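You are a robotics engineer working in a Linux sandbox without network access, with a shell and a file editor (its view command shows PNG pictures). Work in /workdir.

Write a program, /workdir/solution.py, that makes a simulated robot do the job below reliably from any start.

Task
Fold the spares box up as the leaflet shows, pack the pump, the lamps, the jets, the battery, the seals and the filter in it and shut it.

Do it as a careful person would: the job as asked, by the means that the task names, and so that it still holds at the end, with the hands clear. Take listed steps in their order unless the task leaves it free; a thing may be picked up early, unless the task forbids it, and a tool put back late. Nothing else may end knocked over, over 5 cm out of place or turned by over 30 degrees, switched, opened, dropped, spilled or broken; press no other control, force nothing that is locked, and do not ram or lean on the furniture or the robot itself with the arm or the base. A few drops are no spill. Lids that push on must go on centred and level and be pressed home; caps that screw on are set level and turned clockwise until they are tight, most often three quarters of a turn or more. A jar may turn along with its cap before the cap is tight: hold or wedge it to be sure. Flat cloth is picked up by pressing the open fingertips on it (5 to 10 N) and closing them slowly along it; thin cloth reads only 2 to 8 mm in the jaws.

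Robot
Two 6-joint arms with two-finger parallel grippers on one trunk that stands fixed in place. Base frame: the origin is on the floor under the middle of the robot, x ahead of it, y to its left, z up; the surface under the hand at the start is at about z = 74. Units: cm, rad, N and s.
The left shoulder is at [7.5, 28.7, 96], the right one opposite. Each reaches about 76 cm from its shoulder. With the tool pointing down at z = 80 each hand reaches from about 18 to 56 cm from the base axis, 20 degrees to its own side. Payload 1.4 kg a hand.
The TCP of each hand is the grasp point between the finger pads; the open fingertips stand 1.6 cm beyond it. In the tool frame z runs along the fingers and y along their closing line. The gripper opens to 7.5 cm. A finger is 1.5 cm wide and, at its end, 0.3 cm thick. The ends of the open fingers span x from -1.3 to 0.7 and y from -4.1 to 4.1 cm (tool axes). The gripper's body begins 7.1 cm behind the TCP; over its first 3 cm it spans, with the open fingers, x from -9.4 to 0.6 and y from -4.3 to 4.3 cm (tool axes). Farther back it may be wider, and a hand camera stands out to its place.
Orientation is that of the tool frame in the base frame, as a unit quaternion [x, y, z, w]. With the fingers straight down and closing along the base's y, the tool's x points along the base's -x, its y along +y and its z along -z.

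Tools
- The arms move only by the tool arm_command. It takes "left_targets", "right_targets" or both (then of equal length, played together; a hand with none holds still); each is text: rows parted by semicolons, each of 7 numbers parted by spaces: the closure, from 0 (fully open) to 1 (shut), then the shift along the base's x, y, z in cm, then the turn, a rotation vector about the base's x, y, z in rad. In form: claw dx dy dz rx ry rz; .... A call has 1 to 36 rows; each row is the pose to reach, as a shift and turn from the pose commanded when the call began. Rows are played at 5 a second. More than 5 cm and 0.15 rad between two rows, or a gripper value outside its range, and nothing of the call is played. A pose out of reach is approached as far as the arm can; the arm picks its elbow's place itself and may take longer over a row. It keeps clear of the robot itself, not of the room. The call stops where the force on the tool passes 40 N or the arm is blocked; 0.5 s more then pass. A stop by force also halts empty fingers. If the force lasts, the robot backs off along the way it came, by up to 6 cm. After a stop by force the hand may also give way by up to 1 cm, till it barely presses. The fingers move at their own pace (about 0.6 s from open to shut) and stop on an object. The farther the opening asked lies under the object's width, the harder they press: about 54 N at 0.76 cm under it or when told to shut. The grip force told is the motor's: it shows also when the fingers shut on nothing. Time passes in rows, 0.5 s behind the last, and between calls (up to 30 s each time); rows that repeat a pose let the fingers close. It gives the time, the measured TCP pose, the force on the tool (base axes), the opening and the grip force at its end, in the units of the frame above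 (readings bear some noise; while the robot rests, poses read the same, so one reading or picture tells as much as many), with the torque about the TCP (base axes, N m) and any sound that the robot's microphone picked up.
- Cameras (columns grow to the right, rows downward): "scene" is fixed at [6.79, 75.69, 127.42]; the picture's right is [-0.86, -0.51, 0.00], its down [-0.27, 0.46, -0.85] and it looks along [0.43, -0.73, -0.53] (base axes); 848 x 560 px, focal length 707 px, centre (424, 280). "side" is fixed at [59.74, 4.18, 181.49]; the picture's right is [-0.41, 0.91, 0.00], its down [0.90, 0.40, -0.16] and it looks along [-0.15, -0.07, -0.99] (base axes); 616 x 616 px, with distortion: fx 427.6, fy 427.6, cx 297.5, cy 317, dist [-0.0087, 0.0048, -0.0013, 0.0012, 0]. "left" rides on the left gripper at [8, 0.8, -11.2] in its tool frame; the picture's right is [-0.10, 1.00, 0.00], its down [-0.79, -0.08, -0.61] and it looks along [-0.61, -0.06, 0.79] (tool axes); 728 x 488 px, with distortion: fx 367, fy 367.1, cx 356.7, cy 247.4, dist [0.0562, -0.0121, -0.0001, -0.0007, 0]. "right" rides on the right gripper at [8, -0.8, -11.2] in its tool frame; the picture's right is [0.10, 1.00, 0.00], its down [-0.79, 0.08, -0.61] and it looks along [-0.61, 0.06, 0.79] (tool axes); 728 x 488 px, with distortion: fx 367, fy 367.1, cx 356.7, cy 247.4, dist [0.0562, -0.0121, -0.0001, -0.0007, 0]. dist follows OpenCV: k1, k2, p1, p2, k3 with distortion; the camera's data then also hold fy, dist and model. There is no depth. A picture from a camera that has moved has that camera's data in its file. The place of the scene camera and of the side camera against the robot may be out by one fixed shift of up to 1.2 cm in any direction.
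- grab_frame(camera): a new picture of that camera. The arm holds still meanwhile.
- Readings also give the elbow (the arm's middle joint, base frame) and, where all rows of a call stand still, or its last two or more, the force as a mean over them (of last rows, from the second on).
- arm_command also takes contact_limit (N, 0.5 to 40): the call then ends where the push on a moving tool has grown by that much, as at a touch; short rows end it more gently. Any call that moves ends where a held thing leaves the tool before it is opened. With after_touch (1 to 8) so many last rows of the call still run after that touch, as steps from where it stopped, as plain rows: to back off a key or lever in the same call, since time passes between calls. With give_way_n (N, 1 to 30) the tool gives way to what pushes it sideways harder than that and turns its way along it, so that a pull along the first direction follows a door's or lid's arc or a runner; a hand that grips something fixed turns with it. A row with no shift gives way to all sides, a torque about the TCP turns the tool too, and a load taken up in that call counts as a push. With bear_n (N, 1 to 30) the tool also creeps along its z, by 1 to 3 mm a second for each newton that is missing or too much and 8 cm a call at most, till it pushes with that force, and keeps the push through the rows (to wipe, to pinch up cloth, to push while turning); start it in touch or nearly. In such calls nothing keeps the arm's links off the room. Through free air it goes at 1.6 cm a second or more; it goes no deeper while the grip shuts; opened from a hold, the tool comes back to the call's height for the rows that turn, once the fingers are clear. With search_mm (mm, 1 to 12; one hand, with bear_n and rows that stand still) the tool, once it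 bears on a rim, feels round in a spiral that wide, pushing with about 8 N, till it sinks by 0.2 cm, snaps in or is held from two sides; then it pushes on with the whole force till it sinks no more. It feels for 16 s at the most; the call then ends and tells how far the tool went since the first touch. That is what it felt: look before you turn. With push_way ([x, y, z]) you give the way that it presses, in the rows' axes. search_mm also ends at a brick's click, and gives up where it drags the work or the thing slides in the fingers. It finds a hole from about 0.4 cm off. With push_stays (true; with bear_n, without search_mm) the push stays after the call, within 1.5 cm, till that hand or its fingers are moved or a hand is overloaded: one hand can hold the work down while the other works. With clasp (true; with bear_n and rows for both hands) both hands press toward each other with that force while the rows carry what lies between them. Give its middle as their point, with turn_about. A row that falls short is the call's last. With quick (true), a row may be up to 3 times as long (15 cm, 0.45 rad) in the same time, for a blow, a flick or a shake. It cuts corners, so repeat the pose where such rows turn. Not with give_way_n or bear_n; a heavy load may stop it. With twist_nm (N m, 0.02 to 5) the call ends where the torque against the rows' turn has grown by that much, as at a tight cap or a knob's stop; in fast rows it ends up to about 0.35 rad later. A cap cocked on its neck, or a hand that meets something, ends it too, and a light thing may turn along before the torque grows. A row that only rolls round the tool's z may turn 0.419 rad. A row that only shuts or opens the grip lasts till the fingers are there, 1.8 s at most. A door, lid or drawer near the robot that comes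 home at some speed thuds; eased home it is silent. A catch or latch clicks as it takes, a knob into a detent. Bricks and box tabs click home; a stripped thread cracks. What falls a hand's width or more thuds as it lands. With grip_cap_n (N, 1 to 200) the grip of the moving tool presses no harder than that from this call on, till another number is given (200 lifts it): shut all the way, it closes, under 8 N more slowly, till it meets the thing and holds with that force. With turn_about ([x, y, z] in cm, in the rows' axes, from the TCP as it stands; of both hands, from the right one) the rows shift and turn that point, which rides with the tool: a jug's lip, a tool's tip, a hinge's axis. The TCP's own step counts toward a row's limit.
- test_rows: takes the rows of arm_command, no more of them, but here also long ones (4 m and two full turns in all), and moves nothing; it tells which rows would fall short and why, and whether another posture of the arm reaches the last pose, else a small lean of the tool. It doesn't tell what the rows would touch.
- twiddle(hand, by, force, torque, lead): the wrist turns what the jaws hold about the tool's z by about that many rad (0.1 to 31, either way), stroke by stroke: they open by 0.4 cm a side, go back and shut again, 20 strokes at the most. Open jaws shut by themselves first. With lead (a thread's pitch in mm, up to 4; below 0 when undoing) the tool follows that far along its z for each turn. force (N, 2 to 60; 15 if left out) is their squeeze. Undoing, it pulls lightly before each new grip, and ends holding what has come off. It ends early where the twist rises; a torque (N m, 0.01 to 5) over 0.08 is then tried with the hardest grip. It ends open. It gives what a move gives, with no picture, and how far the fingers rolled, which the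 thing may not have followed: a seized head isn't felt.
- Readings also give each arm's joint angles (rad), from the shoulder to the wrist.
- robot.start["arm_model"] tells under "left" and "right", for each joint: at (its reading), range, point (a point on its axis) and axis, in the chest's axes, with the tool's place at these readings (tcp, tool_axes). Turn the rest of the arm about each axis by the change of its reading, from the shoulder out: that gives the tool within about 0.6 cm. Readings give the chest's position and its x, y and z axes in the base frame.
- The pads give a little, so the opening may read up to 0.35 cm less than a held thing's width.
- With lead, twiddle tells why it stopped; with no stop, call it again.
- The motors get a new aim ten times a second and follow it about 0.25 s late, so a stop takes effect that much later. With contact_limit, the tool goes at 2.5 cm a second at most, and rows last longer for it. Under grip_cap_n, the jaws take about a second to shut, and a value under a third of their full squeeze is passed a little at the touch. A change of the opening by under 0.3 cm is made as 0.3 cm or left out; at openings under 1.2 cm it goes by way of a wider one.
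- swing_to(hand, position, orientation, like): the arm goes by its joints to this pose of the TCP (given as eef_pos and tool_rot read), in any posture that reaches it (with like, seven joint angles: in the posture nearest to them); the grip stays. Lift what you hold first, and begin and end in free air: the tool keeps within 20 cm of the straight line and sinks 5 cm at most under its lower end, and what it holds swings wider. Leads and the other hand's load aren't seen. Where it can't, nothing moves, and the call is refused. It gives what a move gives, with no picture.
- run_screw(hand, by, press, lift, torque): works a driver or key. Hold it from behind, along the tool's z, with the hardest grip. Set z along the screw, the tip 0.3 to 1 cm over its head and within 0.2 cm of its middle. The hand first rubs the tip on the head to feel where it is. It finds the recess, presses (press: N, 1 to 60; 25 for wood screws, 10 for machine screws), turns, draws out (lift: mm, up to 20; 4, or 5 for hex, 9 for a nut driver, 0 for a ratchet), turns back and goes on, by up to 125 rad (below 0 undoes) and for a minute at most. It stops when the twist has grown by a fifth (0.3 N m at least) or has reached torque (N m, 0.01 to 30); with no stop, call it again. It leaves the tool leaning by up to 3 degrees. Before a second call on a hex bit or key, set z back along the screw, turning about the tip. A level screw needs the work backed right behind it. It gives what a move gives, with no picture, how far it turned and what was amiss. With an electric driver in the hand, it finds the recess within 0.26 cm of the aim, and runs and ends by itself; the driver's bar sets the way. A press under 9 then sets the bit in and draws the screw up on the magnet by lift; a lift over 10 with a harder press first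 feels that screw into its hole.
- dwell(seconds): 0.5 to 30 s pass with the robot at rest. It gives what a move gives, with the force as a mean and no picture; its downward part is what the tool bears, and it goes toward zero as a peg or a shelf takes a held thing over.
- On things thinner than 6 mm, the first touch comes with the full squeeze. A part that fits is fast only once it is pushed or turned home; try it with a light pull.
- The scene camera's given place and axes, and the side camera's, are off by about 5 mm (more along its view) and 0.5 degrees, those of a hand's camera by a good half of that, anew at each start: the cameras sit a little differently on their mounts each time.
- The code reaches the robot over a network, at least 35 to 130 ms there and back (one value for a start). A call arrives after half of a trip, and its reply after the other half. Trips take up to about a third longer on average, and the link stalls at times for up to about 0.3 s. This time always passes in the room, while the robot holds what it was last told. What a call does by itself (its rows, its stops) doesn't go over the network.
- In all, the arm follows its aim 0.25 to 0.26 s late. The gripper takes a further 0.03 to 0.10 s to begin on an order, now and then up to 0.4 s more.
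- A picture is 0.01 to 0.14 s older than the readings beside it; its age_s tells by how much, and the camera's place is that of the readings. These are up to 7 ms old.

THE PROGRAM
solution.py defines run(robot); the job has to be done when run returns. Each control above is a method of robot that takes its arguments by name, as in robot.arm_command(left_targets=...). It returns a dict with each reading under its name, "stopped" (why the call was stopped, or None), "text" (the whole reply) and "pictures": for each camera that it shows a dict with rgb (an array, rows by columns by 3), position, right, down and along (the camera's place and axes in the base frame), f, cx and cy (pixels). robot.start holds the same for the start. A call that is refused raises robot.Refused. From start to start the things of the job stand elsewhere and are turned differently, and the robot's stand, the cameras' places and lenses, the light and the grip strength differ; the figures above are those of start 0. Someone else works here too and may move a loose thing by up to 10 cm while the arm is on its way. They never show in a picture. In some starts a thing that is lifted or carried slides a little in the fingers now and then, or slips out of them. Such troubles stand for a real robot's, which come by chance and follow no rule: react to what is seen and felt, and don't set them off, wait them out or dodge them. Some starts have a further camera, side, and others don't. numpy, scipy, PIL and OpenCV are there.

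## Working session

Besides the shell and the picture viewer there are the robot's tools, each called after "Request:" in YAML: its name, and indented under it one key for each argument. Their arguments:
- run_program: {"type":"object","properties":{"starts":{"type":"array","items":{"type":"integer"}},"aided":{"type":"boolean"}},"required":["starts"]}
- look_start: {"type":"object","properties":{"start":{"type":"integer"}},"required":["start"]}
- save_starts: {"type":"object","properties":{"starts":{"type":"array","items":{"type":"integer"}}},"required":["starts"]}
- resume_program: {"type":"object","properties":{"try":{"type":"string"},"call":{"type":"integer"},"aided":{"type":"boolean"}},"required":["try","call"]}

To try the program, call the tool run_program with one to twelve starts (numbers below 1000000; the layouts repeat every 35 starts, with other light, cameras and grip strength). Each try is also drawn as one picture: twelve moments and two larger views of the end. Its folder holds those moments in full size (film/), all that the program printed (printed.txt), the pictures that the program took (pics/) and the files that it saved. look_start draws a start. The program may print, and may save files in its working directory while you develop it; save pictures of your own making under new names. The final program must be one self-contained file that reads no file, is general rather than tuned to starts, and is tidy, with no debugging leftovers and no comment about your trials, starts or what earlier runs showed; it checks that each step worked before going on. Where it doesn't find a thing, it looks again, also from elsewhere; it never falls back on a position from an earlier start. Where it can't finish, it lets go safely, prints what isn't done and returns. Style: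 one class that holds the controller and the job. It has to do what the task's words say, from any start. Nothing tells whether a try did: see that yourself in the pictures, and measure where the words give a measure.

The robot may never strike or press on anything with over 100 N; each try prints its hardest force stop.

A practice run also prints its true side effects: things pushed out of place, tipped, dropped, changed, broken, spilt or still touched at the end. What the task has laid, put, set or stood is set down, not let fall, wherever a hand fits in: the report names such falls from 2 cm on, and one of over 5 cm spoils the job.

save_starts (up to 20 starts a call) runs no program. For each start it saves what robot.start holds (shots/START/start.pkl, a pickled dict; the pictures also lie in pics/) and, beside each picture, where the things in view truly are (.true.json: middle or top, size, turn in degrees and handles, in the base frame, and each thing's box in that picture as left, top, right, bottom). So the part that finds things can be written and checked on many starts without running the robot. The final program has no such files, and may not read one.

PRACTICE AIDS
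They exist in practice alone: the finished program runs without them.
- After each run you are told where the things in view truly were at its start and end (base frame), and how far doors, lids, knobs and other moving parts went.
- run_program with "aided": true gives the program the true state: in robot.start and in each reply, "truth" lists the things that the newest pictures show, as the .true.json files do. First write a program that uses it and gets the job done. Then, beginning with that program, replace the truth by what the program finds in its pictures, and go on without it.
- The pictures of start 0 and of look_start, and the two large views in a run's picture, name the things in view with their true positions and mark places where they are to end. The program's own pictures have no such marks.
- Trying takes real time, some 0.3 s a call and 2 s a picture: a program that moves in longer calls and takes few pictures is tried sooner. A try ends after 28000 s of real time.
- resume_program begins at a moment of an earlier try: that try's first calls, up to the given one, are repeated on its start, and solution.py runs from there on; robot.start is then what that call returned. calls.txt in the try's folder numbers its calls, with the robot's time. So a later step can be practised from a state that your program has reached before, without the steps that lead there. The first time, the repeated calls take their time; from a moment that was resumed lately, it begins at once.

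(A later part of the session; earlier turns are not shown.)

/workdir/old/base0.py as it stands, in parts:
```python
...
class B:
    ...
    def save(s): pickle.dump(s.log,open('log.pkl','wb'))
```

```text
truly, at the end (base frame, cm): spares box middle [41.0, 0.8, 74.1], turned -5.0 degrees; pump middle [36.7, 6.1, 75.3], turned 175.0 degrees; spares box inside top [41.0, 0.9, 74.3], turned -5.0 degrees; lamps middle [42.6, 4.6, 75.1], turned 86.0 degrees; jets middle [47.6, 4.1, 75.2], turned 85.0 degrees; battery middle [35.3, -1.8, 75.3], turned -95.0 degrees; seals middle [41.0, -2.7, 75.1], turned 85.0 degrees; filter middle [46.3, -2.6, 75.3], turned 84.0 degrees; spares box left back ear middle [34.5, 9.2, 76.8], turned to 89.5 degrees (shut 90.0, open 0.0); spares box wall top middle [40.4, -7.1, 79.5], turned to 84.9 degrees (shut 90.0, open 0.0); spares box front wall middle [40.3, -7.4, 76.8], turned to 89.5 degrees (shut 90.0, open 0.0); spares box back wall middle [41.7, 9.0, 76.8], turned to 87.7 degrees (shut 90.0, open 0.0); spares box inner wall middle [40.4, -6.7, 76.9], turned to 94.3 degrees (shut 90.0, open 0.0); spares box lid flap middle [40.4, -6.2, 76.6], turned to 85.1 degrees (shut 90.0, open 0.0); spares box left lid wing middle [31.3, 2.0, 77.1], turned to 88.2 degrees (shut 90.0, open 0.0); spares box left side middle [30.9, 1.6, 76.8], turned to 90.3 degrees (shut 90.0, open 0.0)
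truly, parts that move: spares box lid flap turns from 90 (shut) to 0 (open) degrees: 0 at the start, 0 to 124 on the way, 85.1 at the end; spares box left lid wing turns from 90 (shut) to 0 (open) degrees: 0 at the start, 0 to 149.8 on the way, 88.2 at the end; spares box lid turns from 90 (shut) to 0 (open) degrees: -0 at the start, -0.4 to 94.7 on the way, 94.7 at the end; spares box right lid wing turns from 90 (shut) to 0 (open) degrees: 0 at the start, 0 to 150 on the way, 88.2 at the end; spares box left back ear turns from 90 (shut) to 0 (open) degrees: 0 at the start, -21.4 to 152.3 on the way, 89.5 at the end; spares box back wall turns from 90 (shut) to 0 (open) degrees: -0 at the start, -2 to 90.5 on the way, 87.7 at the end; spares box left front ear turns from 90 (shut) to 0 (open) degrees: -0 at the start, -21.2 to 151.6 on the way, 89.6 at the end; spares box left side turns from 90 (shut) to 0 (open) degrees: 0 at the start, 0 to 145.4 on the way, 90.3 at the end
The box is folded, packed and shut.

start 206: the program ran to its end; ended at 1552 s after 963 calls; force stops 4, the hardest at 40 N; side effects: none; picture: runs/143_start206/film.png
truly, at the start (base frame, cm): spares box middle [39.7, 6.6, 74.1], turned 141.0 degrees; pump middle [52.3, 29.0, 75.0], turned -146.0 degrees; spares box inside top [39.6, 6.4, 74.3], turned 141.0 degrees; lamps middle [41.6, 43.7, 74.8], turned 157.0 degrees; jets middle [54.7, 41.8, 74.9], turned -54.0 degrees; battery middle [55.6, -22.6, 75.0], turned -107.0 degrees; seals middle [46.8, -28.7, 74.8], turned 80.0 degrees; filter middle [52.6, -32.7, 75.0], turned 90.0 degrees; spares box left lid wing middle [35.5, -17.5, 74.1], turned to 0.0 degrees (shut 90.0, open 0.0); spares box lid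 flap middle [20.3, -17.6, 74.1], turned to 0.0 degrees (shut 90.0, open 0.0); spares box right front ear middle [36.5, 23.0, 74.1], turned to -0.0 degrees (shut 90.0, open 0.0); spares box lid middle [26.5, -9.9, 74.1], turned to -0.0 degrees (shut 90.0, open 0.0); spares box left back ear middle [43.0, -9.8, 74.1], turned to 0.0 degrees (shut 90.0, open 0.0)
truly, at the end (base frame, cm): spares box middle [39.5, 0.3, 74.1], turned -173.0 degrees; pump middle [33.9, 3.0, 75.3], turned -172.0 degrees; lamps middle [40.3, 3.1, 75.1], turned 98.0 degrees; jets middle [45.2, 4.2, 75.2], turned -82.0 degrees; battery middle [34.8, -3.3, 75.3], turned -83.0 degrees; seals middle [40.3, -3.7, 75.1], turned 97.0 degrees; filter middle [46.0, -3.3, 75.3], turned -82.0 degrees; spares box right back ear middle [33.3, -8.4, 76.8], turned to 89.5 degrees (shut 90.0, open 0.0); spares box wall top middle [38.5, 8.1, 79.5], turned to 87.7 degrees (shut 90.0, open 0.0); spares box front wall middle [38.4, 8.5, 76.8], turned to 89.5 degrees (shut 90.0, open 0.0); spares box back wall middle [40.5, -7.9, 76.8], turned to 87.7 degrees (shut 90.0, open 0.0); spares box inner wall middle [38.5, 7.7, 76.9], turned to 91.6 degrees (shut 90.0, open 0.0); spares box lid flap middle [38.6, 7.3, 76.6], turned to 85.0 degrees (shut 90.0, open 0.0); spares box right lid wing middle [29.9, -1.4, 77.1], turned to 88.2 degrees (shut 90.0, open 0.0); spares box right side middle [29.4, -1.0, 76.8], turned to 89.7 degrees (shut 90.0, open 0.0); spares box left back ear middle [47.6, -6.5, 76.8], turned to 89.5 degrees (shut 90.0, open 0.0)
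truly, parts that move: spares box left lid wing turns from 90 (shut) to 0 (open) degrees: 0 at the start, 0 to 151.7 on the way, 88.7 at the end; spares box lid flap turns from 90 (shut) to 0 (open) degrees: 0 at the start, 0 to 123.4 on the way, 85 at the end; spares box right front ear turns from 90 (shut) to 0 (open) degrees: -0 at the start, -18.9 to 151.7 on the way, 89.6 at the end; spares box lid turns from 90 (shut) to 0 (open) degrees: -0 at the start, -0.3 to 94.7 on the way, 94.7 at the end; spares box left back ear turns from 90 (shut) to 0 (open) degrees: 0 at the start, -27.8 to 152.9 on the way, 89.5 at the end; spares box right side turns from 90 (shut) to 0 (open) degrees: 0 at the start, 0 to 144.5 on the way, 89.7 at the end; spares box wall top turns from 90 (shut) to 0 (open) degrees: -0 at the start, -0.4 to 97.2 on the way, 87.7 at the end; spares box front wall turns from 90 (shut) to 0 (open) degrees: -0 at the start, -0 to 90.4 on the way, 89.5 at the end
Once more, since the box can't be made out.
The box is folded, packed and shut.

start 207: the program ran to its end; ended at 1236 s after 746 calls; force stops 1, the hardest at 40 N; side effects: none; picture: runs/143_start207/film.png
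truly, at the start (base frame, cm): spares box middle [48.9, 14.2, 74.1], turned 34.0 degrees; pump middle [46.8, 55.9, 75.0], turned 23.0 degrees; spares box inside top [48.8, 14.4, 74.3], turned 34.0 degrees; lamps middle [54.1, 46.5, 74.8], turned 11.0 degrees; jets middle [75.5, 39.7, 74.9], turned 58.0 degrees; battery middle [63.4, -9.0, 75.0], turned -96.0 degrees; seals middle [43.4, -29.9, 74.8], turned 81.0 degrees; filter middle [67.3, -19.6, 75.0], turned -93.0 degrees; spares box left lid wing middle [27.1, 25.3, 74.1], turned to 0.0 degrees (shut 90.0, open 0.0); spares box lid middle [36.9, 31.7, 74.1], turned to -0.0 degrees (shut 90.0, open 0.0); spares box left back ear middle [32.2, 15.9, 74.1], turned to 0.0 degrees (shut 90.0, open 0.0); spares box back wall middle [42.8, 23.2, 74.1], turned to -0.0 degrees (shut 90.0, open 0.0); spares box lid flap middle [31.4, 39.8, 74.1], turned to 0.0 degrees (shut 90.0, open 0.0); spares box right lid wing middle [46.4, 38.6, 74.1], turned to 0.0 degrees (shut 90.0, open 0.0); spares box left side middle [38.3, 7.0, 74.1], turned to 0.0 degrees (shut 90.0, open 0.0); spares box right back ear middle [53.4, 30.4, 74.1], turned to 0.0 degrees (shut 90.0, open 0.0)
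truly, at the end (base frame, cm): spares box middle [40.8, -0.4, 74.1], turned -4.0 degrees; pump middle [36.1, 4.3, 75.3], turned -4.0 degrees; spares box inside top [40.8, -0.3, 74.3], turned -4.0 degrees; lamps middle [42.1, 3.8, 75.1], turned -93.0 degrees; jets middle [47.1, 3.1, 75.2], turned -93.0 degrees; battery middle [35.4, -2.9, 75.3], turned -94.0 degrees; seals middle [41.1, -3.6, 75.1], turned 85.0 degrees; filter middle [46.4, -4.1, 75.3], turned -95.0 degrees; spares box wall top middle [40.2, -8.3, 79.5], turned to 84.7 degrees (shut 90.0, open 0.0); spares box left front ear middle [33.0, -7.7, 76.8], turned to 89.6 degrees (shut 90.0, open 0.0); spares box left back ear middle [34.1, 7.9, 76.8], turned to 89.5 degrees (shut 90.0, open 0.0); spares box front wall middle [40.1, -8.6, 76.8], turned to 89.5 degrees (shut 90.0, open 0.0); spares box inner wall middle [40.2, -7.9, 76.9], turned to 94.5 degrees (shut 90.0, open 0.0); spares box lid flap middle [40.2, -7.4, 76.6], turned to 85.1 degrees (shut 90.0, open 0.0); spares box back wall middle [41.4, 7.8, 76.8], turned to 87.7 degrees (shut 90.0, open 0.0); spares box right front ear middle [47.4, -8.8, 76.8], turned to 89.6 degrees (shut 90.0, open 0.0)
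truly, parts that move: spares box left lid wing turns from 90 (shut) to 0 (open) degrees: 0 at the start, 0 to 149 on the way, 88.1 at the end; spares box lid turns from 90 (shut) to 0 (open) degrees: -0 at the start, -0.4 to 94.8 on the way, 94.7 at the end; spares box left back ear turns from 90 (shut) to 0 (open) degrees: 0 at the start, -16.6 to 151.3 on the way, 89.5 at the end; spares box back wall turns from 90 (shut) to 0 (open) degrees: -0 at the start, -1.6 to 90.5 on the way, 87.7 at the end; spares box lid flap turns from 90 (shut) to 0 (open) degrees: 0 at the start, 0 to 118.8 on the way, 85.1 at the end; spares box right lid wing turns from 90 (shut) to 0 (open) degrees: 0 at the start, 0 to 151.4 on the way, 88.5 at the end; spares box left side turns from 90 (shut) to 0 (open) degrees: 0 at the start, 0 to 143.5 on the way, 89.7 at the end; spares box right back ear turns from 90 (shut) to 0 (open) degrees: 0 at the start, -27.8 to 153.4 on the way, 89.5 at the end
The box is folded, packed and shut.
```

```bash
cd /workdir; python3 tools/ends.py 143; cmp solution.py runs/143_start207/solution.py && echo same
```

```text
same
```

View /workdir/tmp/ends143.png

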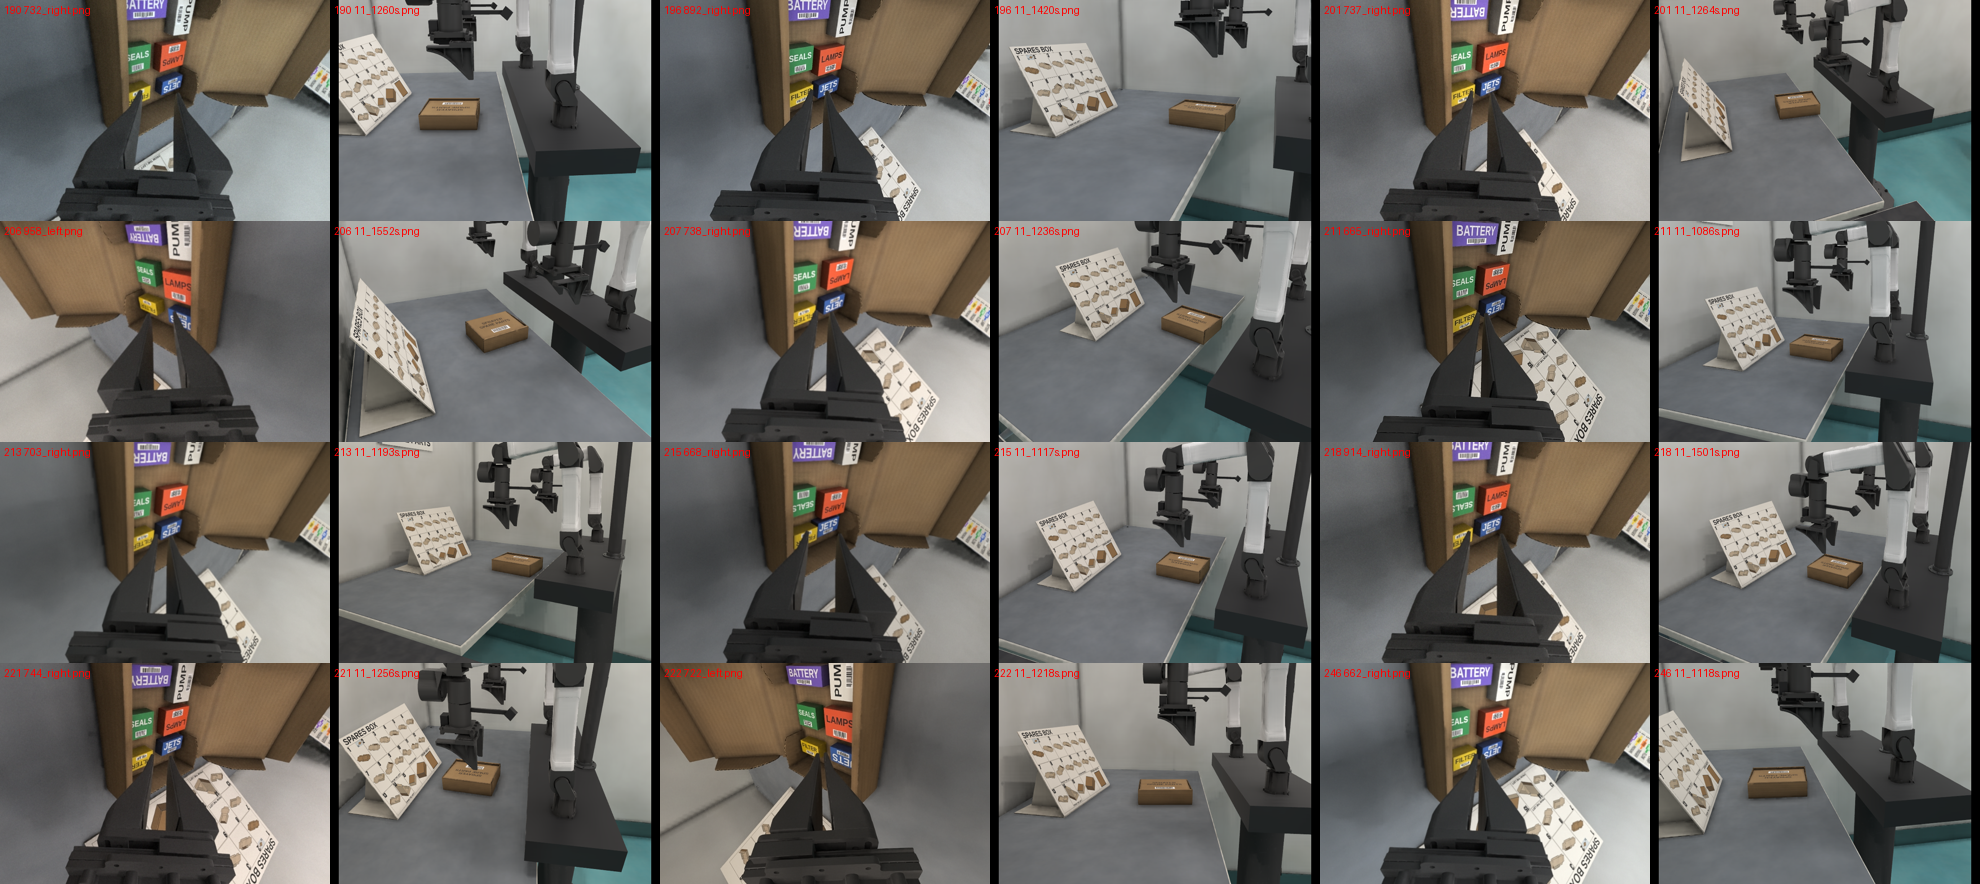

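```bash
cd /workdir; python3 - <<'EOF'
from PIL import Image, ImageDraw
import glob,os
fs=sorted(glob.glob('runs/143_start206/pics/*_scene.png'),key=lambda f:int(os.path.basename(f).split('_')[0]))
print(len(fs))
fs=fs[::max(1,len(fs)//48)][:56]
W,H=240,170
im=Image.new('RGB',(W*8,H*((len(fs)+7)//8)))
for i,f in enumerate(fs):
    p=Image.open(f).convert('RGB'); w,h=p.size; p=p.crop((int(w*.25),int(h*.25),int(w*.8),int(h*.8))).resize((W,H)); ImageDraw.Draw(p).text((4,4),os.path.basename(f)[:-10],fill=(255,0,0))
    im.paste(p,((i%8)*W,(i//8)*H))
im.save('tmp/m206.png')
EOF
```

```text
99
```

View /workdir/tmp/m206.png

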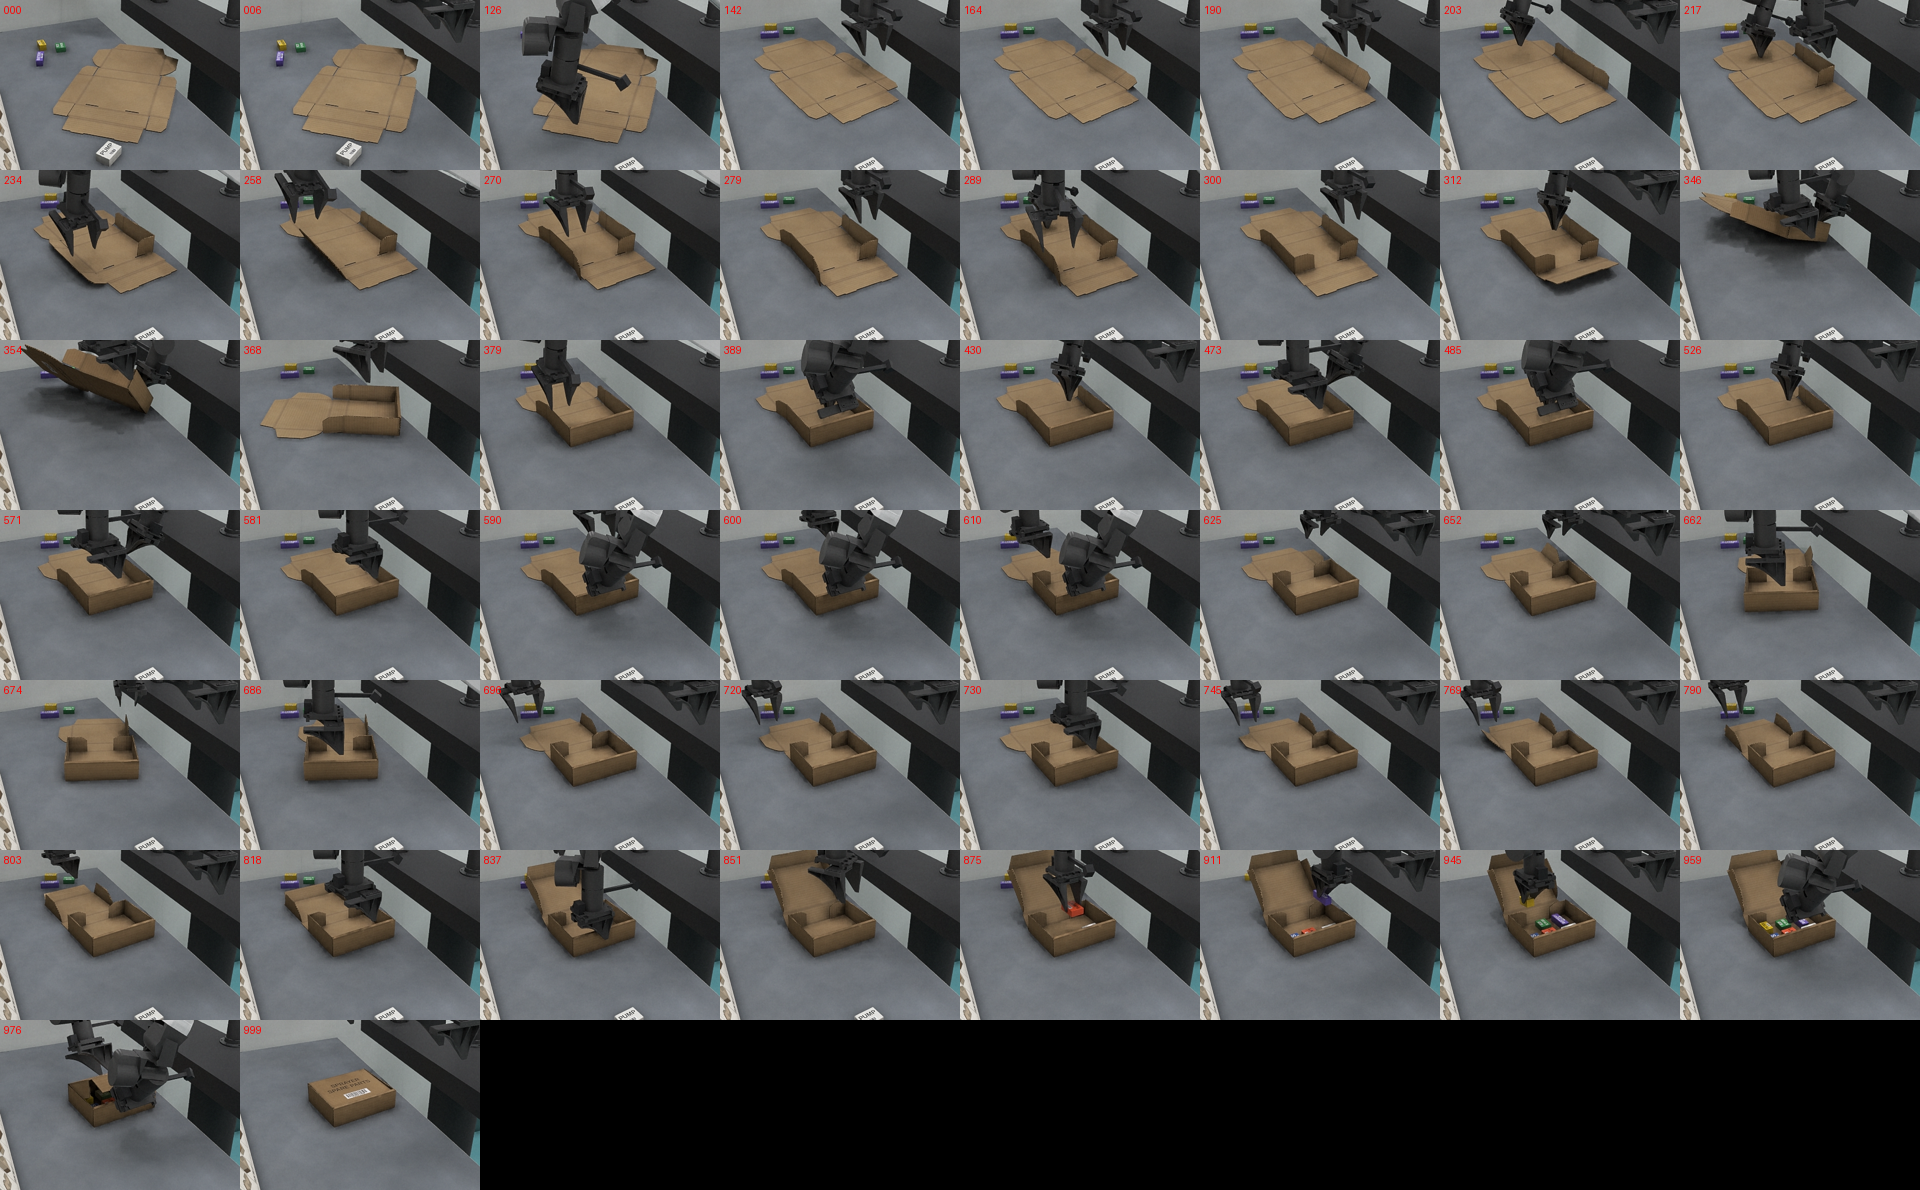

